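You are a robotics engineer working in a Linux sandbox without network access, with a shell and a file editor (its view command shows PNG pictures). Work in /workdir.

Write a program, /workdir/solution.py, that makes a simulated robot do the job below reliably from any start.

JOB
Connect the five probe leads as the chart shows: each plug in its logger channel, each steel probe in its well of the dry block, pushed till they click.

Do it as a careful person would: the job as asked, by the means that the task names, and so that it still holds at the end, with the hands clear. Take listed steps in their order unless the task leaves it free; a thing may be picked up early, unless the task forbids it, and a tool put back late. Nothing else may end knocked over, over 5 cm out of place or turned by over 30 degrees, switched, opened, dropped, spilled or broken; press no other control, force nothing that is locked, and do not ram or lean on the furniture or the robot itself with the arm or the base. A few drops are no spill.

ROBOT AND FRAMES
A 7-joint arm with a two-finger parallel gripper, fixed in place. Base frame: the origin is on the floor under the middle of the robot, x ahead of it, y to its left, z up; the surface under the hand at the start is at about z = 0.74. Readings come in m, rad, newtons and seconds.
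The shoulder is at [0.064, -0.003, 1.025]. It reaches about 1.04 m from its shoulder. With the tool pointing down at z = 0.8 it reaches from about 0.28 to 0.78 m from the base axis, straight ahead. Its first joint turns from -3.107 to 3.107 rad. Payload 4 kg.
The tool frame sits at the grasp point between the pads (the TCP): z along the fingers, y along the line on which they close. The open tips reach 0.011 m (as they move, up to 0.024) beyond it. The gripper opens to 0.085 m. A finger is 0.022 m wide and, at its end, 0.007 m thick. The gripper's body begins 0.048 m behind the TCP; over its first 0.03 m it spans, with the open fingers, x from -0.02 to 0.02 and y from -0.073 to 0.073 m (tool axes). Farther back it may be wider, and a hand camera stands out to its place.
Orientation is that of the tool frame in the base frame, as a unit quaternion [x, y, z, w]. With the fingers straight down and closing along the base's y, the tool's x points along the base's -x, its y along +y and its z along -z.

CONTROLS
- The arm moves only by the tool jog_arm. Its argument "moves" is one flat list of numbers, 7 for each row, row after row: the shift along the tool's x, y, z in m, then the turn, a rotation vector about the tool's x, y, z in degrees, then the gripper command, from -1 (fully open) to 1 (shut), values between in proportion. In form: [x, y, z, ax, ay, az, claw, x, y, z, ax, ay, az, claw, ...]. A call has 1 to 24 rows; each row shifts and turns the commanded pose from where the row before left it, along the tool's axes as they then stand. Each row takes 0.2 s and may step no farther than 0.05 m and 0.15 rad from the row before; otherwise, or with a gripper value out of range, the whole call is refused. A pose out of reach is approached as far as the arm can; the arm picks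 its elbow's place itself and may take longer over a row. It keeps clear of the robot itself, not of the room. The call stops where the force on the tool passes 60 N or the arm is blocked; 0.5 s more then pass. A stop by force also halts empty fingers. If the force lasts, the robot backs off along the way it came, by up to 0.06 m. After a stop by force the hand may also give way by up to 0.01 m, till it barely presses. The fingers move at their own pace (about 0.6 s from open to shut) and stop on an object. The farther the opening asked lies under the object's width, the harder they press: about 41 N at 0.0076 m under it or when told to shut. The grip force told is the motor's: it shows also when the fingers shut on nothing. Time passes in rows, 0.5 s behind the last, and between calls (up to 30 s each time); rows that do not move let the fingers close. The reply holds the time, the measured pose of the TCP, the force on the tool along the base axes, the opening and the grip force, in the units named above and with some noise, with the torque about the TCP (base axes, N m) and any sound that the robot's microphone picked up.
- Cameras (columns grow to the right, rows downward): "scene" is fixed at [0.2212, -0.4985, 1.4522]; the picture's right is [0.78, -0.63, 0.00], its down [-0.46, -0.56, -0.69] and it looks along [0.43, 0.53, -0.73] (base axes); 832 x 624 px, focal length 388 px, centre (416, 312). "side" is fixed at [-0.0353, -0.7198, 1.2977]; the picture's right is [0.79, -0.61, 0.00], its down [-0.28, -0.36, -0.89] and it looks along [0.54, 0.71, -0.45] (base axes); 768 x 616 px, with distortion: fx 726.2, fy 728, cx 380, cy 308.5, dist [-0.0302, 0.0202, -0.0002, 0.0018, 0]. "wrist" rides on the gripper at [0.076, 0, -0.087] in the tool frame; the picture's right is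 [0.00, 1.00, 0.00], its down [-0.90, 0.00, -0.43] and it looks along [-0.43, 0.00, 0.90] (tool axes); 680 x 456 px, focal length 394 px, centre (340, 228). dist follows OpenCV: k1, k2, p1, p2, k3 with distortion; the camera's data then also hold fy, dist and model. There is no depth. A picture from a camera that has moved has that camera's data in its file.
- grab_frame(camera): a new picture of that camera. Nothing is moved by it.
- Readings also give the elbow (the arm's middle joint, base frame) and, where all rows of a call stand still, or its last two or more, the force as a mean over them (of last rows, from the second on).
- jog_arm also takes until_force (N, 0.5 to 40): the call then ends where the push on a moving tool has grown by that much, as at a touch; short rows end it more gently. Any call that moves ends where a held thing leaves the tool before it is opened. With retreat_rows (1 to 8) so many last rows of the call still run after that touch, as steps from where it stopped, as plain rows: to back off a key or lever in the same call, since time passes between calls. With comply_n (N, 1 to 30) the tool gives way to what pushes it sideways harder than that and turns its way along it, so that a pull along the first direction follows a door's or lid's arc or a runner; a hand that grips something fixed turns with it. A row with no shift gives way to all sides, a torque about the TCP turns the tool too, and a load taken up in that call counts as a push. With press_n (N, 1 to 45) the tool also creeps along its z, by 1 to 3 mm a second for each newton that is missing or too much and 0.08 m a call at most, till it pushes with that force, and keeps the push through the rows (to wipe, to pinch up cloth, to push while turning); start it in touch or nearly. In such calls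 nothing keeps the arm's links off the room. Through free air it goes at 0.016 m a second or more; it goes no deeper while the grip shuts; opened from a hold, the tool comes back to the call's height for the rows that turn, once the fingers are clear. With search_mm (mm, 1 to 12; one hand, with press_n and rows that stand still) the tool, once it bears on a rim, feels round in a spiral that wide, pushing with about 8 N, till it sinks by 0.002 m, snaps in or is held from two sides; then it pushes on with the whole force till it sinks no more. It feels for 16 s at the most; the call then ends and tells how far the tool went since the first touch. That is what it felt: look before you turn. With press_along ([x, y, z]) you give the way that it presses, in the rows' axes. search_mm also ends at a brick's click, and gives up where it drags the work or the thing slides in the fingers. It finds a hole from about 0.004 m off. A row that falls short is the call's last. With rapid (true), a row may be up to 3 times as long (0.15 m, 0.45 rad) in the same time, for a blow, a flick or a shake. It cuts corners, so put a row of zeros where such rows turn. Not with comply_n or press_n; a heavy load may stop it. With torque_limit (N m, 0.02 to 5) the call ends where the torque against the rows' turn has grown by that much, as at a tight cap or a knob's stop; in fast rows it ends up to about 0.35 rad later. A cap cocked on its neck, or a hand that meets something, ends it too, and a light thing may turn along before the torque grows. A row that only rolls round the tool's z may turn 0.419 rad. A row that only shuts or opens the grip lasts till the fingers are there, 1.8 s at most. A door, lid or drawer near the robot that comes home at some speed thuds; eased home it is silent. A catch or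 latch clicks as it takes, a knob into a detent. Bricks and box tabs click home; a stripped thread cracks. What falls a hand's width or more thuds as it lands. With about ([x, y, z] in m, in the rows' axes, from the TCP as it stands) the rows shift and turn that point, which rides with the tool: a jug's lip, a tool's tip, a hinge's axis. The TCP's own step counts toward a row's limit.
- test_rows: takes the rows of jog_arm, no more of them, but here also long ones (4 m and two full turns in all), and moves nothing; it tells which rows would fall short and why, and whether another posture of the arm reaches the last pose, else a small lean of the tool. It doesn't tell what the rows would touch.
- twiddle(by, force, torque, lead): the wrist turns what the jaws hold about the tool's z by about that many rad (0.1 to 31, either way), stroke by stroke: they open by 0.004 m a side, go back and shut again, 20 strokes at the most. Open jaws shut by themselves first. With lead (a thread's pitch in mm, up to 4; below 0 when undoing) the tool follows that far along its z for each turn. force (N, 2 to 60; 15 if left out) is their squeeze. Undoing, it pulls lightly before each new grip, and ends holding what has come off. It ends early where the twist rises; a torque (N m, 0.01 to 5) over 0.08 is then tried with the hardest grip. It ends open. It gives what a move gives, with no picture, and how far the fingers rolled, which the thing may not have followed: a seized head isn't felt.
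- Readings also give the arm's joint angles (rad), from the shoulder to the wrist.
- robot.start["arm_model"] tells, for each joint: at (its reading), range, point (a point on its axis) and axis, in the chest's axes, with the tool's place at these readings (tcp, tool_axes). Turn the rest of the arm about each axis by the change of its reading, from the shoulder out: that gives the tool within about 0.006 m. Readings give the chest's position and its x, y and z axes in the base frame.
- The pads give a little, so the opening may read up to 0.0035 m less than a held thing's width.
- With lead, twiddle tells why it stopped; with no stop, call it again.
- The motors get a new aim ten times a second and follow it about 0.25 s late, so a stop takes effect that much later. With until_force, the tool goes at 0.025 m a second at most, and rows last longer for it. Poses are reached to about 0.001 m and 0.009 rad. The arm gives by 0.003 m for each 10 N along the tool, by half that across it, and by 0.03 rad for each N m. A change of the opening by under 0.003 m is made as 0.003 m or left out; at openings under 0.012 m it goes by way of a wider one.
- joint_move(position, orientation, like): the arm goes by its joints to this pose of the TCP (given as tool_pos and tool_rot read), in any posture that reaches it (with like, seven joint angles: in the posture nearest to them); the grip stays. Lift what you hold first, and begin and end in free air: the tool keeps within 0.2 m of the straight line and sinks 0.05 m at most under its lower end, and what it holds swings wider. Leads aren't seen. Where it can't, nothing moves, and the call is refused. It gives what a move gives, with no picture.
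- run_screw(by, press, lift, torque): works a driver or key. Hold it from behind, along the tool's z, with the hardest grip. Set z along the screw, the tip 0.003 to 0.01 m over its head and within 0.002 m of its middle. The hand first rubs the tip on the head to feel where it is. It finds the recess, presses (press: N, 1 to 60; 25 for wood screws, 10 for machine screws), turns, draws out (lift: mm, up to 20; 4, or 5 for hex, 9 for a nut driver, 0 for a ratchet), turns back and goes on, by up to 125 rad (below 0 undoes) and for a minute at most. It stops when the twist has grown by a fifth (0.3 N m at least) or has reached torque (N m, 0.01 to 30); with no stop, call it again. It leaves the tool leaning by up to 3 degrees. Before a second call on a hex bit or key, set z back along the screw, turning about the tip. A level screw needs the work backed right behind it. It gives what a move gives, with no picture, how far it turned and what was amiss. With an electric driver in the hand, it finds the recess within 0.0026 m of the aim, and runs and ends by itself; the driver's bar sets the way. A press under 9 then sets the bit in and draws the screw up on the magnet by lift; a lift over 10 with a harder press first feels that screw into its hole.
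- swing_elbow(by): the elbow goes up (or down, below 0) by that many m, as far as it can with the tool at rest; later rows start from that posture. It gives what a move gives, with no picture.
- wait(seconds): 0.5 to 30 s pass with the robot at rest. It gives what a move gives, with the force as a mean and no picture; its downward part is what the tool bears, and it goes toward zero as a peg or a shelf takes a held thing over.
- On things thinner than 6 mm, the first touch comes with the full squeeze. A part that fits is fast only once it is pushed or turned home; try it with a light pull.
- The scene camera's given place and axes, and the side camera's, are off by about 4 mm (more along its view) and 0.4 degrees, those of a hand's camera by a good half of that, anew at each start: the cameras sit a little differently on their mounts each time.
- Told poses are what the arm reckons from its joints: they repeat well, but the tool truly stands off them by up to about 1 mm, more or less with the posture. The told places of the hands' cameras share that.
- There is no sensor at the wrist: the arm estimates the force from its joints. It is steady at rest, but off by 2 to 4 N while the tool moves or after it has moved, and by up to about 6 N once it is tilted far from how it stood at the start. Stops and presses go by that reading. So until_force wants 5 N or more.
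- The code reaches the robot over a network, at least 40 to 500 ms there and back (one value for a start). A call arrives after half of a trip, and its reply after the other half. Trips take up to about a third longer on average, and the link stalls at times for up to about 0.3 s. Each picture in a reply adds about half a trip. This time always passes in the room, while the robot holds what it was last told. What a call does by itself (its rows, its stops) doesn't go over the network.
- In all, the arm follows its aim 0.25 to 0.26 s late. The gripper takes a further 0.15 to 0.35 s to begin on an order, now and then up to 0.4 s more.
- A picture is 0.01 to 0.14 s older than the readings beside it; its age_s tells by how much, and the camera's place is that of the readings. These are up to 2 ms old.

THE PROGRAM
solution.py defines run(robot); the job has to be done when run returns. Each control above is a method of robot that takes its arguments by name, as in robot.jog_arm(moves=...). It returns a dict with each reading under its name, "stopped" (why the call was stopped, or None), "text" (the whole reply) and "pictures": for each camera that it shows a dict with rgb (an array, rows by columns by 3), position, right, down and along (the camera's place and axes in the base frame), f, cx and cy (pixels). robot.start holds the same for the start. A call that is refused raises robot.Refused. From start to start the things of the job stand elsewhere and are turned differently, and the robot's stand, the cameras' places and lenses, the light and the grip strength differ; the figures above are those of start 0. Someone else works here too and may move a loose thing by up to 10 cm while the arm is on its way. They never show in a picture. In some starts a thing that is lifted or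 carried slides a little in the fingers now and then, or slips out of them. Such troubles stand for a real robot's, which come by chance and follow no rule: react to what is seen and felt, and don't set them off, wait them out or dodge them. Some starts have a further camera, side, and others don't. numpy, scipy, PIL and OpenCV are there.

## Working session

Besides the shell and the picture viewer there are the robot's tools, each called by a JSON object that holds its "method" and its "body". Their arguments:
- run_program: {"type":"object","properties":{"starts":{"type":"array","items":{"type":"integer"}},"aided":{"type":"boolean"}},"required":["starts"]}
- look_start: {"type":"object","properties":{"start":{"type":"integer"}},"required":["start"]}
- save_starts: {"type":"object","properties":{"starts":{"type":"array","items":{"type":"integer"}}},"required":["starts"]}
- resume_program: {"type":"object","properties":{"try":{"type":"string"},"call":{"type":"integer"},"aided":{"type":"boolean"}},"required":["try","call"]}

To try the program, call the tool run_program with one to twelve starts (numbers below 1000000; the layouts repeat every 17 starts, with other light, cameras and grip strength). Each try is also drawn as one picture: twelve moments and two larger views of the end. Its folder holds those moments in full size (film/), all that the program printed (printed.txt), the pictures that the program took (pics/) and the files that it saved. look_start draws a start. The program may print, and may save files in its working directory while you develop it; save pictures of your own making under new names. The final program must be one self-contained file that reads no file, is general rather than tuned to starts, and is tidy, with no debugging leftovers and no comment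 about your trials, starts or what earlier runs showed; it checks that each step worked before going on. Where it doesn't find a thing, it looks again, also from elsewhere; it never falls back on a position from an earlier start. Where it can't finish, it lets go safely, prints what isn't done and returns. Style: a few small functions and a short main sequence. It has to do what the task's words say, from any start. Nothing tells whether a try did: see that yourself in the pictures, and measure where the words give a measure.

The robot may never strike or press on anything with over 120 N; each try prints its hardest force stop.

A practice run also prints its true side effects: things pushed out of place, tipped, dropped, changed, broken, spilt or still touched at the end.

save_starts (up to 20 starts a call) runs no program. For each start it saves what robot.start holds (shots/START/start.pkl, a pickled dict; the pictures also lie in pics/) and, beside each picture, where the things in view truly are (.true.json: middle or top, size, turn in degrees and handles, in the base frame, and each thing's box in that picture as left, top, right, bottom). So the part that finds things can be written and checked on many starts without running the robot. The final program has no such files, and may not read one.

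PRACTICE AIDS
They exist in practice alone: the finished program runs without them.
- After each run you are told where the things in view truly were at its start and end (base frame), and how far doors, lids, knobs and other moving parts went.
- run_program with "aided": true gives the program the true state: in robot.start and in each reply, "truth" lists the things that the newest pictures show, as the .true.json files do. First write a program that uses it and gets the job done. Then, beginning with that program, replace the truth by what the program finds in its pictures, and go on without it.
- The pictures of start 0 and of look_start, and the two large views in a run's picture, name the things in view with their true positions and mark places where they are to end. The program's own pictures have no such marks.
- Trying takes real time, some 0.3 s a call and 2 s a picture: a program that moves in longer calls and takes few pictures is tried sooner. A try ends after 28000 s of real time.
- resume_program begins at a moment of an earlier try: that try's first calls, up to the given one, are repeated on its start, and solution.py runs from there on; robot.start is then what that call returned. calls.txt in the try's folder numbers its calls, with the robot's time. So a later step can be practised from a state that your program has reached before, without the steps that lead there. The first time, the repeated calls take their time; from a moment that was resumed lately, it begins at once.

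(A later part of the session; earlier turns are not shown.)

```bash
cd /workdir && cat src/g_bench.py src/g_hold.py src/h_grasp.py
```

```text
# ---------------------------------------------------------------- looking over the bench

class Bench:
    """What has been found on the table, and for each end that is in its socket whether it has clicked."""

    def __init__(self):
        self.lens = Lens(np.zeros(6), np.ones(3))
        self.boxes, self.chart, self.wiring, self.edge = {}, None, {}, None
        self.seated, self.views, self.misses = {}, [], []
        self.suspects, self.combings, self.presses = set(), Counter(), Counter()

    @property
    def facing(self):
        return yaw_of(sum(heading(box.yaw) for box in self.boxes.values()))

    def at(self, left, behind, z=TABLE):
        """A place reckoned from the middle between the two rows of sockets."""
        middle = np.mean([box.middle for box in self.boxes.values()], axis=0)
        return at_height(middle + np.multiply.outer(left, left_of(self.facing)) + np.multiply.outer(behind, heading(self.facing)), z)

    def socket(self, colour, kind):
        return self.boxes[kind].socket(self.wiring[colour, kind])

    def loose(self, colour):
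        return [kind for kind in OTHER if (colour, kind) not in self.seated]

    def solids(self):
        return [thing.corners() for thing in (*self.boxes.values(), self.chart)]

    def clearance(self, points):
        return np.min([thing.distance(points) for thing in (*self.boxes.values(), self.chart)], axis=0)

    def inside_edge(self, points):
        place, yaw = self.edge
        return (points - place) @ heading(yaw)

    def aside(self, points):
        return np.abs((points - self.at(0, 0)) @ left_of(self.facing))

    def on_table(self, points):
        return (np.abs(self.inside_edge(points) - 0.28) < 0.3) & (self.aside(points) < 0.65)


def look_at(arm, bench, point, height, yaw=None):
    """A view from that height with the point in the part of the picture above the fingers."""
    yaw = arm.eased(arm.azimuth(point) if yaw is None else yaw, point)
    place = point + heading(yaw) * (CAMERA_PLACE[0] - 0.25 * (height - CAMERA_PLACE[2] - point[2]))
    arm.travel(Pose(arm.polar(max(flat_distance(place, arm.shoulder), 0.28), arm.azimuth(place), height), yaw))
    return arm.view(bench.lens)


def find_box(arm, views, takes):
    """The box that the views show best, or None."""
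    places = [at_height(view.on_level(view.centre - [0, 70], TABLE + BOX_HEIGHT[takes]), SOCKET_Z) for view in views]
    likeness, box = max((find_top(view, Box(takes, place, arm.azimuth(place)), 0.25, 1.2) for view, place in zip(views, places)),
                        key=lambda found: found[0])
    return box if likeness > 0.5 else None


def check_box(arm, bench, takes):
    """Notes where a box stands now; returns a near view of it."""
    for height, left in ((0.25, 0), (0.27, 0.04), (0.4, 0), (0.25, 0), (0.27, -0.04), (0.45, 0.1), (0.25, 0)):
        before = bench.boxes[takes]
        view = look_at(arm, bench, before.middle + left * left_of(before.yaw), TABLE + height, before.yaw)
        likeness, box = find_top(view, before, 0.13, 0.6)
        if likeness > 0.5:
            bench.boxes[takes] = box
            if height < 0.3 and flat_distance(box.middle, before.middle) < 0.02:
                return view
    raise Mishap(f"the box for the {takes}s was lost from sight")


def face_views(arm, bench, box):
    """Views of a box's sockets from in front, at two heights."""
    views = []
    for ahead, height in ((0.07, 0.26), (0.05, 0.16)):
        place = at_height(box.middle - ahead * heading(box.yaw), TABLE + height)
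        (arm.fly if views else arm.travel)(Pose(place, arm.eased(box.yaw, place), 0.1))
        views.append(arm.view(bench.lens))
    return views


def find_boxes(arm, bench):
    """Finds both boxes, and from their sockets how the camera sits on its mount."""
    views = []
    for radius, first in ((0.38, 1.1), (0.55, 1.1), (0.3, 0.75), (0.47, 1.45)):
        views += [look_at(arm, bench, arm.polar(radius, first - turn, TABLE), TABLE + 0.38) for turn in (0, 0.7, 1.4)]
        bench.boxes = {takes: bench.boxes.get(takes) or find_box(arm, views[-3:], takes) for takes in OTHER}
        if all(bench.boxes.values()):
            break
    else:
        raise Mishap("the logger and the dry block were not both found")
    bench.lens.table_colour = table_colour(views)
    for takes in ("probe", "plug"):
        views += [check_box(arm, bench, takes), *face_views(arm, bench, bench.boxes[takes])]
    boxes = list(bench.boxes.values())
    for reach in (0.007, 0.003):
        boxes, bench.lens = adjust(boxes, [sightings(views, box, reach) for box in boxes], views, bench.lens)
        views = [view.use(bench.lens) for view in views]
    bench.boxes = {box.takes: box for box in boxes}


def study_chart(arm, bench):
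    for left, behind, height in ((0, 0.04, 0.38), (0.07, 0.02, 0.38), (-0.07, 0.02, 0.38), (0, 0, 0.33),
                                 (0.14, 0, 0.38), (-0.14, 0, 0.38), (0, -0.06, 0.42), (0, 0.08, 0.42)):
        yaw = min(bench.facing, arm.azimuth(bench.at(left, behind)) - 0.1)
        place = bench.at(left, behind, TABLE + height) + (bench.facing - yaw) * 0.25 * left_of(yaw)
        arm.travel(arm.wound(Pose(place, yaw, 0.62)))
        found = read_chart(arm.view(bench.lens))
        if found:
            bench.chart, bench.wiring = found
            return
    raise Mishap("the chart could not be read")


def top_view(bench, views, image_of, points):
    """The mean, over the views that show each point, of what image_of makes of them; NaN where none does."""
    weights = [view.warp(np.float32(view.clear_of(bench.solids())), points)
               / np.linalg.norm(points - view.place, axis=-1) ** 4 for view in views]
    total = sum(weights)
    return sum(w * view.warp(image_of(view), points) for w, view in zip(weights, views)) / np.where(total, total, np.nan)


def find_front_edge(bench):
    """The line in front of the boxes where the table's colour ends: a place on it and the way inward."""
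    best = (-np.inf, None)
    for yaw in bench.facing + np.radians(np.arange(-20, 21, 2)):
        points = grid(bench.at(0, -0.2), left_of(yaw), heading(yaw), 0.45, 0.15, 0.005)
        likeness = top_view(bench, bench.views, View.table_likeness, points)
        steps = np.nansum(likeness[4:] - likeness[:-4], axis=1)
        best = max(best, (steps.max(), (points[steps.argmax() + 3, 90], yaw)), key=lambda found: found[0])
    return best[1]


def survey(arm, bench, wider=False):
    """Takes new views of the table beside and in front of the boxes."""
    stations = [(0.36, 0.1), (0.33, -0.08), (0, -0.1), (-0.33, -0.08), (-0.36, 0.1)]
    if wider:
        stations = [(0.4, 0.25), (0.5, 0.05), (0.2, 0.1), (0.15, -0.12), (-0.15, -0.12), (-0.2, 0.1), (-0.5, 0.05), (-0.4, 0.25)]
    if (arm.pose.place - bench.at(0, 0)) @ left_of(bench.facing) < 0:
        stations.reverse()
    arm.open_to(0.085)
    bench.views = bench.views * wider + [look_at(arm, bench, bench.at(*station), CLEAR_HEIGHT) for station in stations]
    bench.edge = bench.edge or find_front_edge(bench)


def loose_ends(bench, colour, views):
    """The ends of that lead that lie on the table, the clearest first."""
    groups = []
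    found = [end for view in views for end in find_ends(view, colour, view.clear_of(bench.solids()))]
    for end in sorted(found, key=lambda e: -e.quality):
        group = next((g for g in groups if flat_distance(g[0].middle, end.middle) < 0.013), None)
        if group:
            group.append(end)
        elif bench.on_table(end.middle) and bench.clearance(end.middle) > 0:
            groups.append([end])
    return sorted((replace(g[0], quality=sum(e.quality for e in g)) for g in groups), key=lambda e: -e.quality)
# ---------------------------------------------------------------- an end in the fingers

@dataclass
class Hold:
    """An end in the fingers: the front of its barrel in the tool frame, and the tool's tilt at which it lies level."""
    colour: str
    kind: str
    front: np.ndarray
    tilt: float

    def pose_for(self, tip, yaw, tilt, roll=0.0):
        """The tool's pose that puts the pin's tip at that place."""
        pose = Pose(np.zeros(3), yaw, tilt, roll)
        return replace(pose, place=tip - pose.from_tool(self.point(PIN_LENGTH[self.kind], 0)))

    def point(self, ahead, out, turn=0.0):
        """In the tool frame: ahead of the barrel's front, and out from its axis at that turn from the top."""
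        forward, left, up = Pose(np.zeros(3), 0, self.tilt).axes
        ahead, out, turn = (np.asarray(x)[..., None] for x in (ahead, out, turn))
        return self.front + ahead * forward + out * (np.cos(turn) * up + np.sin(turn) * left)


def long_pin_edges(view, hold):
    """How clearly two edges, a pin's width apart, show where only a probe's pin reaches."""
    points = view.from_tool(hold.point(np.arange(0.015, 0.031, 0.0005)[:, None], np.arange(-13, 14) * PIN_RADIUS / 10, np.pi / 2))
    light = view.warp(np.log(view.rgb + 60), points)
    edges = np.linalg.norm(np.median(light[:, 4:] - light[:, :-4], axis=0), axis=1)
    return np.sqrt(edges[:4].max() * edges[-4:].max())


def unrolled(view, hold, image, aheads, radius):
    """The image along the top of the held end: a row for each of aheads."""
    return view.warp(image, view.from_tool(hold.point(aheads[:, None], radius, np.linspace(-0.85, 0.85, 15))))


def measure_hold(view, hold):
    """The hold as the picture shows it, from the two edges of the black boot and the front of the barrel."""
    step = 0.00025
    aheads = np.arange(-0.012, 0.012, step)
    light = np.log(view.rgb.max(axis=2) + 10)
    rear, neck = (np.gradient(blur(unrolled(view, hold, light, aheads + ahead, radius), 1.2).mean(axis=1))
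                  for ahead, radius in RIMS[:2])
    boot = np.argmax(cv2.dilate(neck, np.ones((13, 1))).ravel() - rear)
    near = np.abs(np.arange(len(aheads)) - boot) <= 7
    tint = view.grey if hold.colour == "white" else view.mask(hold.colour) * np.ptp(view.rgb, axis=2)
    fall, change = (np.gradient(blur(unrolled(view, hold, image, aheads + RIMS[2][0], RIMS[2][1]), 1.2), axis=0)
                    for image in (tint, view.rgb))
    nose = np.abs(np.arange(len(aheads)) - np.median(fall, axis=1).argmin()) <= 5
    edges = [peak(-rear * near), peak(neck * near), peak(np.median(np.linalg.norm(change, axis=2), axis=1) * nose)]
    rims = np.array(RIMS).T
    rows = view.project(view.from_tool(hold.point(rims[0] + aheads[0] + np.array(edges) * step, rims[1])))[:, 1]

    def changed(x):
        turned = replace(hold, tilt=hold.tilt + x[2])
        return replace(turned, front=hold.front + hold.point(-GRIP_BEHIND, 0) - turned.point(-GRIP_BEHIND, 0) + [x[0], 0, x[1]])

    def misses(x):
        return np.r_[(view.project(view.from_tool(changed(x).point(*rims)))[:, 1] - rows) / 0.5, x / [0.002, 0.001, 0.1]]

    return changed(least_squares(misses, np.zeros(3), x_scale=0.001).x)
# ---------------------------------------------------------------- taking hold

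@dataclass
class Grasp:
    """A way to take an end. It is direct if the end, held so, can go into its socket."""
    end: End
    pose: Pose
    direct: bool
    cost: float


def grip_pose(end, behind, left, turn, tilt, roll):
    """The fingers astride the barrel with their tips just above the table, and how far along them the barrel lies."""
    pose = Pose(np.zeros(3), end.yaw + turn, tilt, roll)
    point = end.middle - heading(end.yaw) * (behind - BARREL_LENGTH / 2) + left * left_of(end.yaw)
    depth = (BARREL_RADIUS - 0.001 + pose.from_tool(hand_points(GRIP_OPENING))[:, 2].min()) / pose.axes[2, 2]
    return replace(pose, place=point - depth * pose.axes[:, 2]), depth


def crowding(bench, views, end):
    """For places back from the barrel's front: the best sideways shift, and how much of the fingers' room is then taken up."""
    points, lefts = end.patch(0.025, 0.03), np.arange(-25, 26)
    others, own = (np.nan_to_num(top_view(bench, views, image_of, points))
                   for image_of in (lambda view: view.clutter(end.colour), lambda view: view.mask(end.colour)))
    taken = np.maximum(others, own * (np.abs(lefts) > 12))
    for behind in (20, 25, 11, 4, 31):
        crowded, left = min((taken[33 - behind:58 - behind, np.abs(np.abs(lefts - left) - 15.5) < 7].mean() + 0.002 * abs(left), left)
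                            for left in range(-3, 4))
        yield behind / 1000, left / 1000, crowded


def plan_grasp(arm, bench, views, end):
    """The best way to take the end, or None. Places where a grasp has failed count against it."""
    hand, found = hand_points(GRIP_OPENING), []
    for (behind, left, crowded), turn, tilt, roll in product(crowding(bench, views, end), (0, np.pi),
                                                             (GRIP_TILT, 0.25, 0.36, 0.48, 0, -0.15, -0.3, -0.45),
                                                             (0, 0.08, -0.08, 0.16, -0.16, 0.25, -0.25)):
        pose, depth = grip_pose(end, behind, left, turn, tilt, roll)
        if depth < 0.026 and not arm.strain(pose) and flat_distance(pose.place, arm.shoulder) > 0.18:
            room = bench.clearance(pose.from_tool(hand)).min()
            direct = turn == 0 and tilt >= GRIP_TILT and depth < 0.0225 and GRIP_BEHIND <= behind < 0.03
            missed = sum(2 + 4 * (gap < 0.006) for gap in (flat_distance(pose.place, miss) for miss in bench.misses) if gap < 0.03)
            cost = (3 * (not direct) + 300 * abs(depth - 0.0195) + 100 * max(0.01 - room, 0) + 100 * abs(behind - GRIP_BEHIND)
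                    + 80 * crowded + missed)
            found += [Grasp(end, pose, direct, cost)] * int(room > 0.003)
    best = min(found, key=lambda grasp: grasp.cost, default=None)
    return best and replace(best, pose=arm.wound(best.pose, arm.azimuth(best.pose.place) - np.pi))


def covering(bench, views, colour):
    """How clearly another lead lies across this one: its colour shows in a gap of this one's."""
    shifts = [np.int32(np.round(gap * heading(turn)[:2])) for turn in np.arange(8) * np.pi / 8 for gap in (4, 7, 10)]
    count = 0
    for view in views:
        own, other = view.mask(colour) * view.clear_of(bench.solids()), np.maximum(view.clutter(colour) - view.mask(colour), 0)
        between = np.max([np.minimum(np.roll(own, s, (0, 1)), np.roll(own, -s, (0, 1))) for s in shifts], axis=0)
        count += bench.on_table(view.on_level(np.argwhere(between * other > 0.25)[:, ::-1], TABLE)).sum()
    return count


def look_closely(arm, bench, grasp):
    """The grasp planned anew from a view of the end from just above; from farther ahead if something hides it."""
    ahead = 0
    for _ in range(4):
        arm.travel(grasp.pose.shifted((0.11 + ahead) * UP + ahead * heading(grasp.pose.yaw)))
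        view = arm.view(bench.lens)
        ends = find_ends(view, grasp.end.colour, view.clear_of(bench.solids()))
        end = min(ends, key=lambda e: flat_distance(e.middle, grasp.end.middle), default=None)
        anew = end and flat_distance(end.middle, grasp.end.middle) < 0.03 and plan_grasp(arm, bench, [view], end)
        if not anew and ahead:
            break
        if not anew:
            ahead = 0.03
        elif heading(anew.pose.yaw) @ heading(grasp.pose.yaw) > 0.95 and flat_distance(anew.pose.place, grasp.pose.place) < 0.02:
            return replace(anew, pose=replace(anew.pose, yaw=nearest_turn(anew.pose.yaw, grasp.pose.yaw)))
        else:
            grasp = anew
    bench.misses.append(grasp.pose.place)
    raise Mishap(f"an end of the {grasp.end.colour} lead cannot be taken where it was seen")


def check_held(arm):
    if abs(arm.opening - 2 * BARREL_RADIUS) > 0.002:
        raise Mishap("the fingers do not hold a barrel")


def take(arm, bench, grasp):
    """Closes the fingers on the end where it lies; returns the grasp as it was made."""
    arm.open_to(GRIP_OPENING)
    grasp = look_closely(arm, bench, grasp)
    goal = grasp.pose
    bench.misses.append(goal.place)
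    if arm.go(goal.shifted(0.1 * UP), goal.shifted(0.016 * UP), step=0.01, until_force=9):
        arm.settle(goal.shifted(0.016 * UP))
        arm.go(goal, step=0.004, until_force=7)
    if arm.pose.place[2] > goal.place[2] + 0.003:
        raise Mishap(f"the fingers did not get down to the {grasp.end.colour} lead")
    arm.open_to(0)
    check_held(arm)
    bench.misses.pop()
    return replace(grasp, pose=arm.pose)


def lift(arm, bench, grasp):
    """Lifts the end and tells, unless the lead's other end is seated already, whether it is the plug or the probe."""
    end, taken = grasp.end, grasp.pose
    front = (end.middle + heading(end.yaw) * BARREL_LENGTH / 2 - taken.place) @ taken.axes * [1, 0, 1]
    kinds = bench.loose(end.colour)
    hold, edges = Hold(end.colour, kinds[0], front, taken.tilt), []
    arm.fly(taken.shifted(0.02 * UP), step=0.007)
    if len(kinds) == 1 or not grasp.direct:
        return hold
    for height in (0.03, 0.06, 0.1):
        arm.fly(taken.shifted(height * UP), step=0.015)
        edges.append(long_pin_edges(arm.view(bench.lens), hold))
    return replace(hold, kind="probe" if np.median(edges) > 0.065 else "plug")
```

```bash
cd /workdir && cat src/i_carry.py dbg.py build.py exp/twist2.py sumr.sh lg.sh pm.py
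```

```text
# ---------------------------------------------------------------- carrying

def free_spots(arm, bench, colour):
    """Places on the table in front of the boxes, and for each how bad it is for an end of that lead to lie there."""
    def taken_up(view):
        return np.maximum(view.clutter(colour), 0.3 * (1 - view.table_likeness()) * (1 - view.mask(colour)))

    points = grid(bench.at(0, -0.05), left_of(bench.facing), heading(bench.facing), 0.56, 0.2, 0.002)
    others = blur(np.nan_to_num(top_view(bench, bench.views, taken_up, points), nan=0.1), 14)[::5, ::5]
    points = points[::5, ::5]
    radius = flat_distance(points, arm.shoulder)
    behind = np.max([(points - box.middle) @ heading(box.yaw) for box in bench.boxes.values()], axis=0)
    too_far = [0.08 - bench.inside_edge(points), (0.14 - bench.inside_edge(points)) / 3, (behind + 0.01) / 4,
               0.1 - bench.clearance(points + 0.05 * UP), (radius - 0.58) / 2, (0.37 - radius) / 3, bench.aside(points) - 0.44]
    return points.reshape(-1, 3), (25 * others + 40 * np.maximum(too_far, 0).sum(axis=0)).ravel()


def landing_spot(arm, bench, hold, free_end):
    """Where to lay the free end: clear of other things, and well within the cable's length of the socket."""
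    points, cost = free_spots(arm, bench, hold.colour)
    span = flat_distance(points, bench.socket(hold.colour, hold.kind))
    return points[np.argmin(cost + 60 * np.maximum(span - 0.34, 0) + 10 * np.maximum(0.26 - span, 0)
                            + flat_distance(points, free_end))]


def aiming_pose(arm, bench, hold):
    """Above and in front of the socket, from where the camera sees it beside the held end's cable."""
    box, index = bench.boxes[hold.kind], bench.wiring[hold.colour, hold.kind]
    socket = box.socket(index + (0.5 if index < 2 else -0.5))
    tip = socket + (PIN_LENGTH[hold.kind] - 0.04) * heading(box.yaw) + 0.115 * UP
    return arm.wound(hold.pose_for(tip, box.yaw, GRIP_TILT))


def carry_hanging(arm, bench, hold, free_end, spot):
    """Lifts the whole lead off the table, and lays its free end down at the spot on the way to the socket."""
    def over(point):
        yaw = np.clip(goal.yaw, arm.azimuth(point) - 2 * np.pi + 0.6, arm.azimuth(point) - 0.6)
        place = point + HANG_OFFSET * heading(yaw)
        return Pose(arm.polar(max(flat_distance(place, arm.shoulder), 0.41), arm.azimuth(place), HANG_HEIGHT), yaw, hold.tilt)

    goal = aiming_pose(arm, bench, hold)
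    arm.fly(arm.pose.at_height(TABLE + 0.2), over(free_end), step=0.03)
    check_held(arm)
    arm.fly(over(spot), step=0.015, swing=True)
    check_held(arm)
    arm.fly(over(spot).shifted(-0.15 * UP), step=0.015)
    check_held(arm)
    arm.fly(goal, step=0.025)


def carry_tethered(arm, anchor, goal):
    """Goes to the goal in a high bow round the near side of the lead's other end, so that the cable stays off the boxes."""
    def raised(pose):
        rise = np.sqrt(max(0.32 ** 2 - flat_distance(pose.place, anchor) ** 2, 0))
        return pose.at_height(max(anchor[2] + min(rise, 0.23), goal.place[2]))

    def bowed(pose):
        azimuth, radius = arm.azimuth(pose.place), flat_distance(anchor, arm.shoulder)
        bow = np.sqrt(max(0.21 ** 2 - (radius * (azimuth - arm.azimuth(anchor))) ** 2, 0))
        if bow and flat_distance(pose.place, arm.shoulder) > max(radius - bow, 0.26):
            pose = replace(pose, place=arm.polar(max(radius - bow, 0.26), azimuth, pose.place[2]))
        return raised(pose)

    arm.fly(raised(arm.pose), *map(bowed, arm.between(arm.pose, goal, 0.025)), goal, step=0.03)


def set_down(arm, bench, grasp, other_end):
    """Lays the held end at a free place, pointing away from the lead's other end; returns that place."""
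    points, cost = free_spots(arm, bench, grasp.end.colour)
    span = flat_distance(points, other_end)
    spot = points[np.argmin(cost + flat_distance(points, arm.pose.place) + 60 * np.maximum(span - 0.34, 0)
                            + 20 * np.maximum(0.15 - span, 0))]
    yaw = yaw_of(spot - other_end) + grasp.pose.yaw - grasp.end.yaw
    goal = arm.wound(replace(grasp.pose, place=at_height(spot, grasp.pose.place[2] + 0.002), yaw=yaw))
    carry_tethered(arm, other_end, goal.shifted(0.14 * UP))
    arm.go(goal, step=0.01, until_force=8)
    arm.open_to(GRIP_OPENING)
    return spot
np.set_printoptions(precision=4,suppress=True,linewidth=220)
import pickle,time as _time,traceback,base64
STD=('time','tool_pos','tool_rot','wrist_force','moment','opening','finger_force','joint angles','elbow',"joints allow a turn about the tool's z of",'chest position','chest axes','mean force')
LOG=open('log.txt','w'); G={'calls':0,'pics':0,'depth':0,'t':0,'truth':{},'verbose':None}; VIEWS=[]
def log(*a):
    print(f"{G['calls']:4d} {G['t']:6.1f} "+' '*G['depth']+' '.join(str(x) for x in a),file=LOG,flush=True)
class Spy:
    def __init__(s,r): s.r=r; s.start=r.start; s.Refused=r.Refused
    def __getattr__(s,n):
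        f=getattr(s.r,n)
        def g(**k):
            r=f(**k); G['calls']+=1; G['t']=r.get('time',G['t'])
            for t in r.get('truth') or []: G['truth'][t['name']]=t
            if n=='grab_frame': G['pics']+=1
            else:
                extra=[x[:150] for x in r['text'].split('\n') if x.split(':')[0] not in STD]
                if G['verbose'] is not None:
                    S=G['verbose']; A=np.array([heading(S.yaw),left_of(S.yaw),UP])
                    log('.',(A@(np.array(r['tool_pos'])-S.place)*1000).round(1),'F',(A@r['wrist_force']).round(1),'M',(A@r['moment']).round(2),'op',r['opening'],{a:b for a,b in k.items() if a not in('moves','press_along')},extra)
                elif extra: log('.',n,r['tool_pos'],r['wrist_force'],extra)
                q=r['joint angles']
                if abs(q[2])>0.8 and abs(q[2]-G.get('q3',0))>0.3: log('. SWIVEL',q,r['tool_pos'])
                G['q3']=q[2]
            return r
        return g
def short(x):
    if isinstance(x,Pose): return f"P({x.place} y{x.yaw:.2f} t{x.tilt:.2f} r{x.roll:.2f})"
    if isinstance(x,End): return f"E({x.colour} {x.middle[:2]} y{x.yaw:.2f} q{x.quality:.0f})"
    if isinstance(x,Grasp): return f"G({short(x.end)} {short(x.pose)} direct={x.direct} c{x.cost:.2f})"
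    if isinstance(x,Hold): return f"H({x.colour} {x.kind} {x.front} t{x.tilt:.3f})"
    if isinstance(x,Box): return f"B({x.takes} {x.middle[:2]} {np.degrees(x.yaw):.2f})"
    if isinstance(x,(Arm,Bench,View)): return ''
    if isinstance(x,(list,tuple)): return '['+' '.join(short(y) for y in x)+']'
    if isinstance(x,np.ndarray) and x.size>12: return 'arr'
    if isinstance(x,float): return f'{x:.4f}'
    return str(x)
def wrap(name,before=None,after=None,quiet=False):
    if name not in globals(): return
    f=globals()[name]
    def g(*a,**k):
        if not quiet: log(name,short(a)[:260])
        G['depth']+=1
        try:
            if before: before(*a,**k)
            r=f(*a,**k)
            if after: after(r,*a,**k)
        except Mishap as m:
            log('!!',name,m); raise
        finally:
            G['depth']-=1
            if name in('enter','push_home','draw_out'): G['verbose']=None
        if name!='options' and not(name=='cable_in_front' and r<10) and r is not None and short(r).strip('[] '): log(name,'->',short(r)[:400])
        return r
    globals()[name]=g
_view=Arm.view
def view(self,lens):
    v=_view(self,lens); v.n=G['pics']; log('view',G['pics'],short(self.pose),'q3,7',self.reading['joint angles'][2],self.reading['joint angles'][6])
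    VIEWS.append(dict(n=G['pics'],call=G['calls'],opening=self.opening,stack=[f.name for f in traceback.extract_stack() if f.name not in('g','view')][-4:],truth=dict(G['truth'])))
    pickle.dump(VIEWS,open('views.pkl','wb')); return v
Arm.view=view
def scene(arm,tag):
    if SCENES: arm.robot.grab_frame(camera='scene'); log('scene',G['pics'],tag)
def dump(arm,bench):
    st=dict(lens=bench.lens.__dict__,boxes={k:b.__dict__ for k,b in bench.boxes.items()},chart=bench.chart and bench.chart.__dict__,wiring=bench.wiring,edge=bench.edge,seated=bench.seated,misses=bench.misses,shoulder=arm.shoulder,claw=arm.claw,views=[v.n for v in bench.views])
    pickle.dump(st,open(f"state_{G['calls']:04d}.pkl",'wb'))
def true_hold(P,colour):
    c=[(np.linalg.norm(np.array(t['centre'])-P.from_tool(np.array([-0.01,0,0.02]))),k,t) for k,t in G['truth'].items() if k in(colour+' plug',colour+' probe')]
    if not c or min(c,key=lambda x:x[0])[0]>0.04: return None
    _,k,t=min(c,key=lambda x:x[0]); pitch=np.radians(t.get('tilt',90)-90)
    front=np.array(t['centre'])+heading(P.yaw,pitch)*(0.015 if 'plug' in k else 0)
    dy=np.radians(t['yaw']-90)-P.yaw
    return Hold(*k.split(),(front-P.place)@P.axes,P.tilt-pitch),np.degrees((dy+np.pi/2)%np.pi-np.pi/2)
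def cmp_hold(P,hold):
    t=true_hold(P,hold.colour)
    if t:
        T,dy=t; L=PIN_LENGTH[hold.kind]
        log('TRUE',T.kind,'WRONG KIND' if T.kind!=hold.kind else '','tip true-est',(Pose(np.zeros(3),0,hold.tilt).axes@(T.point(L,0)-hold.point(L,0))*1000).round(1),'pitch true %.1f est %.1f dyaw %.1f'%(np.degrees(P.tilt-T.tilt),np.degrees(P.tilt-hold.tilt),dy))
def set_verbose(arm,home,*a): G['verbose']=home
def after_pick(r,arm,bench,*a):
    G['bench']=bench
    if a[0].direct: cmp_hold(arm.pose,r)
def after_measure(r,view,hold): cmp_hold(Pose.of(view.tool_place,view.tool_axes,0),r)
def true_box(kind):
    for k,t in G['truth'].items():
        if k==('logger' if kind=='plug' else 'dry block'): return t
def after_line(home,arm,bench,hold,socket):
    box=bench.boxes[hold.kind]; A=np.array([heading(box.yaw),left_of(box.yaw),UP])
    log('aim-model',(A@(socket-bench.socket(hold.colour,hold.kind))*1000).round(1),'hole-aim',G.get('hole') if G.get('hole') is None else (A@(G['hole']-socket)*1000).round(1))
_find_hole=find_hole
def find_hole(view,place,yaw,reach):
    px=_find_hole(view,place,yaw,reach); w=heading(yaw)
    G['hole']=None if px is None else view.place+view.ray(px)*((place-view.place)@w)/(view.ray(px)@w)
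    return px
def after_check(r,arm,bench,takes):
    b=bench.boxes[takes]; o=G.setdefault('box0',{}).get(takes)
    if o and (flat_distance(b.middle,o.middle)>0.002 or abs(b.yaw-o.yaw)>0.01): log('box moved',takes,((b.middle-o.middle)*1000).round(1)[:2],np.degrees(b.yaw-o.yaw).round(2))
    G['box0'][takes]=b
def after_boxes(r,arm,bench):
    G['box0']=dict(bench.boxes); log(short(list(bench.boxes.values())),bench.lens)
def after_choose(r,arm,bench,*a):
    dump(arm,bench)
SCENES=True
for n in('find_box','study_chart','survey','look_closely','carry_hanging','carry_tethered','set_down','aim'): wrap(n)
for n in('read_chart','find_front_edge','loose_ends','landing_spot'): wrap(n,quiet=True)
wrap('options',quiet=True,after=lambda r,a,b,v,c:log('OPT',c,[(round(float(x[0]),1),int(x[1].direct),int(x[1].end.quality)) for x in r]) )
wrap('find_boxes',after=after_boxes)
wrap('check_box',after=after_check)
wrap('seating_gap',quiet=True,after=lambda r,b,v,c,k:G.setdefault('gaps',{}).update({c[0]+k[1]:r and round(float(r)*1000,1)}))
wrap('choose',after=after_choose)
wrap('take'); wrap('lift',after=after_pick); wrap('long_pin_edges',quiet=True); wrap('press_again'); wrap('labels_agree',quiet=True)
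wrap('measure_hold',quiet=True,after=after_measure); wrap('line_up',quiet=True,after=after_line)
wrap('seat',before=lambda arm,*a:scene(arm,'seat'))
wrap('enter',before=set_verbose); wrap('push_home',before=set_verbose)
wrap('draw_out',before=set_verbose); wrap('comb')
wrap('cable_in_front',quiet=True)
wrap('connect')
_run=run
def run(robot):
    t0=_time.time()
    try: _run(Spy(robot))
    except Exception: log(traceback.format_exc()); print(traceback.format_exc()[-600:])
    print(*[f'{k}:{v}' for k,v in G.get('gaps',{}).items() if v is None or abs(v)>1.5],end=' '); print('calls',G['calls'],'pics',G['pics'],'t',G['t'],'real',round(_time.time()-t0),'cpu',round(_time.process_time()))
import glob,sys
def source(): return '\n\n\n'.join(open(f).read().strip('\n') for f in sorted(glob.glob('/workdir/src/*.py')))+'\n'
if __name__=='__main__':
    s=source()
    for f in sys.argv[1:]: s+='\n\n'+open(f).read()
    open('/workdir/solution.py','w').write(s)
def rep(arm,home,tag):
    A=np.array([heading(home.yaw),left_of(home.yaw),UP]); r=arm.reading
    log(tag,(A@(arm.pose.place-home.place)*1000).round(1),'F',(A@arm.force).round(1),'M',(A@r['moment']).round(2),'roll %.2f'%arm.pose.roll,r['opening'],r.get('heard') or '',r['stopped'] or '')

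def plain(arm,home,hold):
    at_rest=arm.force; n=arm.snaps
    for _ in range(16):
        shove(arm,home,0.004,at_rest); rep(arm,home,'plain')
        if arm.snaps>n: break
def twist(arm,home,hold):
    ax=home.axes; v=heading(home.yaw)@ax*np.degrees(0.14); n=arm.snaps; after=0; force=7
    for _ in range(22):
        d=depth_short(arm,home)
        arm.jog([np.r_[0,0,0,s*v] for s in (1,-1,-1,1)*2]+[np.zeros(6)],about=hold.point(0,0).tolist(),press_n=force,press_along=(heading(home.yaw)@ax).tolist()); rep(arm,home,f'twist{force}')
        if arm.snaps>n: after+=1
        elif d-depth_short(arm,home)<0.001: force+=1.5
        if after>2: break
def pull(arm,home):
    way=heading(home.yaw)
    shove(arm,home,arm.force@way/2500); shove(arm,home,arm.force@way/2500); rep(arm,home,'rest')
    for _ in range(16):
        shove(arm,home,-0.002); rep(arm,home,'pull')
        if depth_short(arm,home)>0.006 or arm.force@way>26: break
def run(robot):
    robot=Spy(robot); arm,bench=Arm(robot),Bench()
    arm.take_stance(); find_boxes(arm,bench); study_chart(arm,bench); survey(arm,bench)
    KIND='plug' if robot.start['tool_pos'][1]*1e4//1%2 else 'probe'
    for colour in ('red','yellow','green','white'):
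        opts=options(arm,bench,bench.views,colour)
        ends=[o for o in opts if o[1].direct and flat_distance(np.array(G['truth'][colour+' '+KIND]['centre']),o[1].end.middle)<0.025]
        if not ends: continue
        _,grasp,other=ends[0]
        try:
            grasp=take(arm,bench,grasp); hold=lift(arm,bench,grasp); hold=replace(hold,kind=KIND); break
        except Mishap: arm.release()
    bench.wiring[colour,KIND]=2; L=PIN_LENGTH[KIND]
    carry_hanging(arm,bench,hold,other,landing_spot(arm,bench,hold,other))
    for st in (twist,plain):
        arm.fly(arm.pose.at_height(TABLE+0.18),aiming_pose(arm,bench,hold))
        try: socket=aim(arm,bench,hold)
        except Mishap: break
        home=home_pose(arm,bench,hold,socket); ready=home.shifted(-(L+0.014)*heading(home.yaw))
        arm.fly(ready.at_height(arm.pose.place[2]),ready.shifted(0.075*UP))
        arm.go(ready,step=0.005)
        home=line_up(arm,bench,hold,socket); H=measure_hold(arm.view(bench.lens),hold)
        if enter(arm,home,L):
            rep(arm,home,f'WELL {KIND}'); st(arm,home,H); pull(arm,home)
        if not draw_out(arm,home,L): break
# sumr.sh RUNS : notable events
for D in "$@"; do echo "== $D"; grep -E "!! connect|!! choose|comb \[|press_again \[|draw_out ->|set_down ->|thud|WRONG|box moved|enter -> False|push_home -> False|Traceback|stopped in row.*(passed|blocked)|survey \[ *True" $D/log.txt | sed -E 's/ +/ /g; s/the commanded pose.*//' | cut -c1-${W:-130}; done
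# lg.sh run from to : compact log
awk -v a=${2:-0} -v b=${3:-99999} '$1>=a && $1<=b' $1/log.txt | grep -v -E "loose_ends|survey \[|choose \[|connect \[|take \[|lift \[|measure_hold|labels_agree -> True|look_closely \[|seat \[|aim \[|check_box \[|seating_gap|push_home \[" | sed -E 's/ +/ /g; s/stopped in row ([0-9]+): the force on the tool changed.*/UNTIL row \1/' | cut -c1-${W:-170}
import sys,glob,cv2
from mont import mont
# pm.py run cols scale n1 n2 ... : montage of the n-th grabbed pictures
D=sys.argv[1]; fs=sorted((f for f in glob.glob(D+"/pics/*.png") if "/000_" not in f),key=lambda f:int(f.split("/")[-1].split("_")[0]))
ims=[]
for n in sys.argv[4:]:
    im=cv2.imread(fs[int(n)-1]); 
    if im.shape[0]!=456: im=cv2.resize(im,None,fx=456/im.shape[0],fy=456/im.shape[0],interpolation=cv2.INTER_AREA)
    cv2.putText(im,n,(5,25),0,0.8,(0,255,255),2); ims.append(im)
mont(ims,'v/a.png',int(sys.argv[2]),float(sys.argv[3]))
```

```bash
cd /workdir && cat src/b_view.py src/c_boxes.py src/d_ends.py
```

```text
# ---------------------------------------------------------------- pictures

@dataclass
class Lens:
    """What is learnt about the hand camera: its shift and turn on the mount, and the colour of the table in it."""
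    mount: np.ndarray
    table_colour: np.ndarray


class View:
    """A picture of the hand camera, with the tool's pose."""
    HUES = {"red": (30, 18), "yellow": (76, 14), "green": (168, 25), "blue": (256, 11)}

    def __init__(self, picture, lens, opening):
        self.rgb = picture["rgb"].astype(np.float32)
        self.grey = self.rgb.mean(axis=2)
        self.f, self.centre = picture["f"], np.array([picture["cx"], picture["cy"]]) - 0.5
        told = np.array([picture["right"], picture["down"], picture["along"]])
        self.tool_axes = Rotation.from_matrix(told.T @ CAMERA_AXES).as_matrix()
        self.tool_place = picture["position"] - self.tool_axes @ CAMERA_PLACE
        self.opening = opening
        self.use(lens)
        self.clear_of_fingers = cv2.erode(self.clear_of([]), np.ones((7, 7)))

    def use(self, lens):
        self.lens, self.masks = lens, {}
        self.place = self.from_tool(CAMERA_PLACE + lens.mount[:3])
        self.axes = Rotation.from_rotvec(lens.mount[3:]).as_matrix() @ CAMERA_AXES @ self.tool_axes.T
        return self

    def from_tool(self, points):
        return self.tool_place + points @ self.tool_axes.T

    def project(self, points):
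        q = (points - self.place) @ self.axes.T
        return q[..., :2] / np.maximum(q[..., 2:], 1e-3) * self.f + self.centre

    def ray(self, uv):
        xy = (np.asarray(uv, float) - self.centre) / self.f
        return np.concatenate([xy, np.ones_like(xy[..., :1])], axis=-1) @ self.axes

    def on_level(self, uv, z):
        ray = self.ray(uv)
        return self.place + ray * (z - self.place[2]) / np.minimum(ray[..., 2:], -1e-3)

    def pixels_per_metre(self, point):
        return self.f / ((point - self.place) @ self.axes[2])

    def contains(self, uv, margin=0):
        return np.all((uv >= margin) & (uv <= np.array(self.grey.shape[::-1]) - 1 - margin), axis=-1)

    def warp(self, image, points):
        """The image's values at a grid of points in the room; zero outside the picture."""
        uv = self.project(points).astype(np.float32)
        return cv2.remap(image, uv[..., 0], uv[..., 1], cv2.INTER_LINEAR)

    def clear_of(self, solids):
        """1 where the picture shows neither the fingers nor one of the solids (each given by its corners)."""
        clear = np.ones(self.grey.shape, np.uint8)
        for corners in [*self.from_tool(hand_parts(self.opening)[:8].reshape(-1, 8, 3)), *solids]:
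            ahead = np.linspace(corners[:, None], corners, 12).reshape(-1, 3)
            ahead = ahead[(ahead - self.place) @ self.axes[2] > 0.01]
            if len(ahead):
                cv2.fillConvexPoly(clear, cv2.convexHull(np.int32(self.project(ahead))), 0)
        return cv2.erode(clear, np.ones((7, 7)))

    def hue_and_saturation(self):
        if "hue" not in self.masks:
            r, g, b = np.moveaxis(blur(self.rgb, 0.7) / self.lens.table_colour.astype(np.float32), 2, 0)
            u, v = r - g, (r + g - 2 * b) / 3 ** 0.5
            self.masks["hue"] = np.degrees(np.arctan2(v, u)), np.hypot(u, v) / (r + g + b + 0.15)
        return self.masks["hue"]

    def mask(self, colour):
        """How much each pixel shows that colour, from 0 to 1. White is what stands out narrow, bright and pale."""
        if colour not in self.masks:
            hue, saturation = self.hue_and_saturation()
            if colour == "white":
                size = int(0.026 * self.f / (self.place[2] - TABLE)) * 2 + 1
                ground = np.float32(cv2.medianBlur(np.uint8(self.grey), size))
                bright = ramp(blur(self.grey, 0.7), 1.05 * ground + 5, np.minimum(1.4 * ground, 215 + ground / 6) + 7)
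                self.masks[colour] = bright * ramp(saturation, 0.14, 0.09)
            else:
                middle, width = self.HUES[colour]
                off = np.abs((hue - middle + 180) % 360 - 180)
                self.masks[colour] = ramp(saturation, 0.06, 0.22) * ramp(off, width + 5, width - 5)
        return self.masks[colour]

    def clutter(self, colour):
        """How much each pixel shows a lead of another colour."""
        return np.max([self.mask(other) for other in COLOURS if other != colour], axis=0)

    def table_likeness(self):
        if "table" not in self.masks:
            ratios = blur(self.rgb, 1.5) / self.lens.table_colour.astype(np.float32)
            self.masks["table"] = ramp(self.hue_and_saturation()[1], 0.09, 0.04) * ramp(ratios.mean(axis=2), 0.45, 0.75)
        return self.masks["table"]


def table_colour(views):
    """The typical colour of the greyish, well lit pixels."""
    rgb = np.vstack([blur(v.rgb, 2)[:270:4, ::4].reshape(-1, 3) for v in views])
    grey = rgb.mean(axis=1)
    return np.median(rgb[(grey > 75) & (grey < 190) & (np.ptp(rgb, axis=1) < 0.35 * grey)], axis=0)


def grid(origin, across, along, half_across, half_along, step):
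    """Points in rows and columns round origin; columns run across."""
    a, b = (np.arange(-round(h / step), round(h / step) + 1) * step for h in (half_across, half_along))
    return origin + a[None, :, None] * across + b[:, None, None] * along
# ---------------------------------------------------------------- the logger and the dry block

@dataclass
class Box:
    """The logger (takes plugs) or the dry block (takes probes): its middle socket and the way that pins go in."""
    takes: str
    middle: np.ndarray
    yaw: float

    def socket(self, index):
        return self.middle + np.multiply.outer(2 - np.asarray(index), left_of(self.yaw)) * SOCKET_PITCH

    def moved(self, change):
        return Box(self.takes, self.middle + [change[0], change[1], 0], self.yaw + change[2])

    def corners(self, margin=0.0):
        return np.array([at_height(self.middle + heading(self.yaw) * a + left_of(self.yaw) * b, z)
                         for a in (-margin, BOX_DEPTH + margin)
                         for b in (-BOX_WIDTH / 2 - margin, BOX_WIDTH / 2 + margin)
                         for z in (TABLE, TABLE + BOX_HEIGHT[self.takes] + margin)])

    def distance(self, points):
        offset = points - self.middle
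        gaps = np.stack([np.abs(offset @ heading(self.yaw) - BOX_DEPTH / 2) - BOX_DEPTH / 2,
                         np.abs(offset @ left_of(self.yaw)) - BOX_WIDTH / 2,
                         points[..., 2] - TABLE - BOX_HEIGHT[self.takes]], axis=-1)
        return np.linalg.norm(np.maximum(gaps, 0), axis=-1) + np.minimum(gaps.max(axis=-1), 0)


def glyph(character):
    """The character in narrow bold print, 22 mm high, at two pixels a millimetre."""
    canvas = np.zeros((200, 200), np.uint8)
    cv2.putText(canvas, character, (40, 150), cv2.FONT_HERSHEY_SIMPLEX, 5, 1, 1)
    x, y, width, height = cv2.boundingRect(canvas)
    strokes = cv2.resize(np.float32(canvas[y:y + height, x:x + width]), (round(16 * width / 70), 38), interpolation=cv2.INTER_AREA)
    margin = 36 - strokes.shape[1]
    strokes = np.pad(np.float32(strokes > 0), ((7, 7), (margin // 2, margin - margin // 2)))
    return blur(cv2.dilate(strokes, cv2.getStructuringElement(cv2.MORPH_ELLIPSE, (7, 7))), 1.5)


def fine_detail(image):
    detail = blur(image, 1) - blur(image, 3)
    return detail / np.sqrt(blur(detail ** 2, 6) + 9)


@cache
def printed_top(takes):
    """The vent slots and the sockets' labels on a box's top, at a pixel a millimetre, the front edge below."""
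    across, behind = np.meshgrid(np.arange(-95, 96), np.arange(94, 3, -1))
    slots = ramp(np.abs(across % 9.85 - 4.925), 2.65, 1.65) * (np.abs(across) < 78) * ramp(np.abs(behind - 69.3), 19.5, 18.5)
    half_width, ink = (10, -1) if takes == "plug" else (13, 1)
    labels = np.zeros((91, 191))
    for index, label in enumerate(LABELS[takes]):
        column = 15 + 40 * index
        labels[67:89, column - half_width:column + half_width + 1] = cv2.resize(glyph(label), (2 * half_width + 1, 22))
    return fine_detail(np.float32(100 * (ink * labels - slots)))


def seen_print(view, points):
    return fine_detail(view.warp(view.rgb, points)[..., 2]) * view.warp(view.clear_of_fingers, points)


def seen_top(view, box, margin=0.0):
    """What the view shows where printed_top would lie, and that far round it."""
    middle = at_height(box.middle + heading(box.yaw) * 0.049, TABLE + BOX_HEIGHT[box.takes])
    return seen_print(view, grid(middle, -left_of(box.yaw), -heading(box.yaw), 0.095 + margin, 0.045 + margin, 0.001))


def labels_agree(view, box):
    """Whether the labels over the sockets show where they should, rather than some sockets further along."""
    seen = seen_print(view, grid(box.middle + 0.027 * UP, -left_of(box.yaw), -UP, 0.195, 0.017, 0.001))
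    match = cv2.matchTemplate(seen, printed_top(box.takes)[66:], cv2.TM_CCORR).max(axis=0)
    return abs(match.argmax() - 100) < 6


def top_likeness(view, box):
    """How well the view shows the box's top there: the slots and the labels count alike."""
    pairs = zip(*(np.split(top, [55]) for top in (seen_top(view, box), printed_top(box.takes))))
    return np.mean([np.sum(seen * printed) / np.sqrt(np.sum(seen ** 2) * np.sum(printed ** 2) + 1) for seen, printed in pairs])


def find_top(view, box, reach, turn):
    """The likeness and the box that fit the view best, within that reach and turn of the given box."""
    def best_shift(angle):
        turned = box.moved([0, 0, angle])
        match = cv2.matchTemplate(seen_top(view, turned, reach), printed_top(box.takes), cv2.TM_CCORR)
        along, across = reach - np.array(np.unravel_index(match.argmax(), match.shape)) * 0.001
        return match.max(), [*(along * heading(turned.yaw) + across * left_of(turned.yaw))[:2], angle]

    start = max(map(best_shift, np.arange(-turn, turn, 0.035)))[1]
    change, likeness = climb(lambda change: top_likeness(view, box.moved(change)), start, [0.001, 0.001, 0.01])
    return likeness, box.moved(change)


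def find_hole(view, place, yaw, reach):
    """The pixel of the empty socket that lies within reach of place, or None."""
    step, rim = 0.00025, 0.0055
    points = grid(place, left_of(yaw), UP, rim + reach, rim + reach, step)
    if not view.contains(view.project(points)).all():
        return None
    radii = np.linalg.norm(grid(np.zeros(3), heading(0), UP, rim, rim, step), axis=2)
    disc = blur(np.float32(radii > SOCKET_RADIUS), 0.7 / view.pixels_per_metre(place) / step)
    match = cv2.matchTemplate(blur(view.warp(view.grey, points), 1), disc, cv2.TM_CCOEFF_NORMED)
    row, column = np.unravel_index(match.argmax(), match.shape)
    if match.max() < 0.75 or not (0 < row < len(match) - 1 and 0 < column < len(match) - 1):
        return None
    near = match[row - 1:row + 2, column - 1:column + 2]
    peak = [index + (a - c) / (2 * (a - 2 * b + c)) for index, (a, b, c) in ((column, near[1]), (row, near[:, 1]))]
    across, up = (np.array(peak) - (len(match) - 1) / 2) * step
    return view.project(place + across * left_of(yaw) + up * UP)


def sightings(views, box, reach):
    """(view, socket number, pixel) for each empty socket that a view shows from in front."""
    found = []
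    for view in views:
        for index in range(5):
            if unit(box.socket(index) - view.place) @ heading(box.yaw) > 0.35:
                pixel = find_hole(view, box.socket(index), box.yaw, reach)
                if pixel is not None:
                    found.append((view, index, pixel))
    return found


def finger_column(views):
    """The column of the hand camera's pictures in which FINGERS_MIDDLE shows: the fingers are mirror images about it."""
    view, step = views[0], 0.0002
    points = view.from_tool(grid(FINGERS_MIDDLE, left_of(0), UP, 0.064, 0.014, step))
    edges = np.median([np.gradient(blur(view.warp(np.log(v.grey + 20), points), 1.5), axis=1) for v in views], axis=0)
    symmetry = sum(np.convolve(row, -row) for row in edges)
    return view.project(view.from_tool(FINGERS_MIDDLE + left_of(0) * (peak(symmetry) - edges.shape[1] + 1) * step / 2))[0]


def adjust(boxes, seen, views, lens):
    """The boxes' poses and the camera's seat that best explain the sightings (one list a box) and the fingers."""
    def unpack(x):
        return [box.moved(x[6 + 3 * i:9 + 3 * i]) for i, box in enumerate(boxes)], replace(lens, mount=x[:6])

    def misses(x):
        trial_boxes, trial_lens = unpack(x)
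        pixels = [view.use(trial_lens).project(box.socket(index)) - pixel
                  for box, found in zip(trial_boxes, seen) for view, index, pixel in found]
        fingers = views[0].use(trial_lens).project(views[0].from_tool(FINGERS_MIDDLE))[:1] - column
        return np.concatenate(pixels + [5 * fingers, x[:3] / 0.003, x[3:6] / 0.003])

    column = finger_column(views)
    return unpack(least_squares(misses, np.r_[lens.mount, np.zeros(3 * len(boxes))], loss="soft_l1", x_scale=0.001).x)
# ---------------------------------------------------------------- the ends of the leads

@dataclass
class End:
    """A plug or probe: the middle of its barrel and the way that its pin points."""
    colour: str
    middle: np.ndarray
    yaw: float
    quality: float = 0.0

    def patch(self, half_across, half_along, step=0.001, ahead=0.0):
        return grid(self.middle + ahead * heading(self.yaw), left_of(self.yaw), heading(self.yaw), half_across, half_along, step)


def outline_contrast(view, mask, middle, yaw):
    """By how much the mask is stronger just inside a barrel's outline than just outside."""
    axis, ray = heading(yaw), unit(middle - view.place)
    side, forward = unit(np.cross(axis, ray)), unit(axis - (axis @ ray) * ray)
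    bulge = np.cross(side, axis) * -np.sign(axis @ ray)
    flank = np.linspace(-0.011, 0.011, 5)[:, None] * axis + BARREL_RADIUS * side
    face = BARREL_LENGTH / 2 * axis + 0.0055 * (np.outer([-0.8, -0.6, 0.6, 0.8], side) + np.outer([0.6, 0.8, 0.8, 0.6], bulge))
    outward = 0.002 * np.repeat([side, forward], [5, 4], axis=0)
    inside, outside = (sample(mask, view.project(middle + np.multiply.outer([1, -1], np.vstack([flank, face]) + sign * outward)))
                       for sign in (-1, 1))
    return np.mean(inside - outside)


def tail_evidence(view, end):
    """How well the dark boot, and then a thin line of the lead's colour, show behind the barrel."""
    boot = end.patch(0.008, 0.004, ahead=-BARREL_LENGTH / 2 - 0.005)
    light = cv2.blur(view.warp(view.rgb, boot).max(axis=2), (3, 3))
    darkness = 1 - light[:, 7:10].min() / (light[:, [0, -1]].mean(axis=0).max() + 1)
    cable = view.warp(view.mask(end.colour), end.patch(0.007, 0.003, ahead=-BARREL_LENGTH / 2 - 0.016))
    return darkness + 0.5 * np.mean(cable[:, 3:12].max(axis=1) - cable[:, [0, -1]].min(axis=1))


def fit_end(view, mask, guess):
    """The end whose barrel the mask shows about there and at that height, or None."""
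    z, scale = guess.middle[2], view.pixels_per_metre(guess.middle)
    (x, y, yaw), contrast = climb(lambda p: outline_contrast(view, mask, at_height(p, z), p[2]),
                                  [*guess.middle[:2], guess.yaw], [0.002, 0.002, 0.1])
    ends = [End(guess.colour, np.array([x, y, z]), yaw + turn) for turn in (0, np.pi)]
    tails = [tail_evidence(view, end) for end in ends]
    if contrast < np.interp(scale, [800, 1600], [0.4, 0.48]) or max(tails) < 0.5:
        return None
    return replace(ends[np.argmax(tails)], quality=contrast * (0.2 + np.ptp(tails)) * scale)


def barrel_mask(view, colour):
    """The colour's mask, carried on under other cables."""
    size = int(0.004 * view.f / (view.place[2] - TABLE)) * 2 + 3
    closed = cv2.morphologyEx(view.mask(colour), cv2.MORPH_CLOSE, cv2.getStructuringElement(cv2.MORPH_ELLIPSE, (size, size)))
    return np.maximum(view.mask(colour), closed * cv2.dilate(view.clutter(colour), np.ones((5, 5))))


def find_ends(view, colour, clear, z=TABLE + BARREL_RADIUS):
    """The ends of that colour which lie with their middles at height z, in the clear part of the picture."""
    mask = barrel_mask(view, colour)
    thickness = cv2.distanceTransform(np.uint8(mask > 0.4) * clear, cv2.DIST_L2, 5)
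    seeds = view.on_level(np.argwhere(thickness > 2)[:, ::-1], z)
    radii = thickness[thickness > 2] / view.pixels_per_metre(seeds)
    patches = cv2.connectedComponents(np.uint8(thickness > 2))[1][thickness > 2]
    fitting = (radii > 0.0036) & ~np.isin(patches, patches[radii > 0.016]) & (np.linalg.norm(seeds - view.place, axis=1) < 0.72)
    seeds = seeds[fitting][np.argsort(np.abs(radii[fitting] - BARREL_RADIUS))]
    mask, guesses, found = blur(mask, 1.2), [], []
    while len(seeds) and len(guesses) < 60:
        middle = seeds[flat_distance(seeds, seeds[0]) < 0.011].mean(axis=0)
        seeds = seeds[flat_distance(seeds, seeds[0]) > 0.011]
        contrast, yaw = max((outline_contrast(view, mask, middle, yaw), yaw) for yaw in np.arange(12) * np.pi / 12)
        guesses.append(End(colour, middle, yaw, contrast))
    for guess in sorted(guesses, key=lambda guess: -guess.quality)[:8]:
        end = fit_end(view, mask, guess) if guess.quality > 0.2 else None
        if end and all(flat_distance(end.middle, other.middle) > 0.012 for other in found):
            found += [end] * int(view.warp(clear, end.patch(0.005, 0.02, 0.005)).all())
    return found
```

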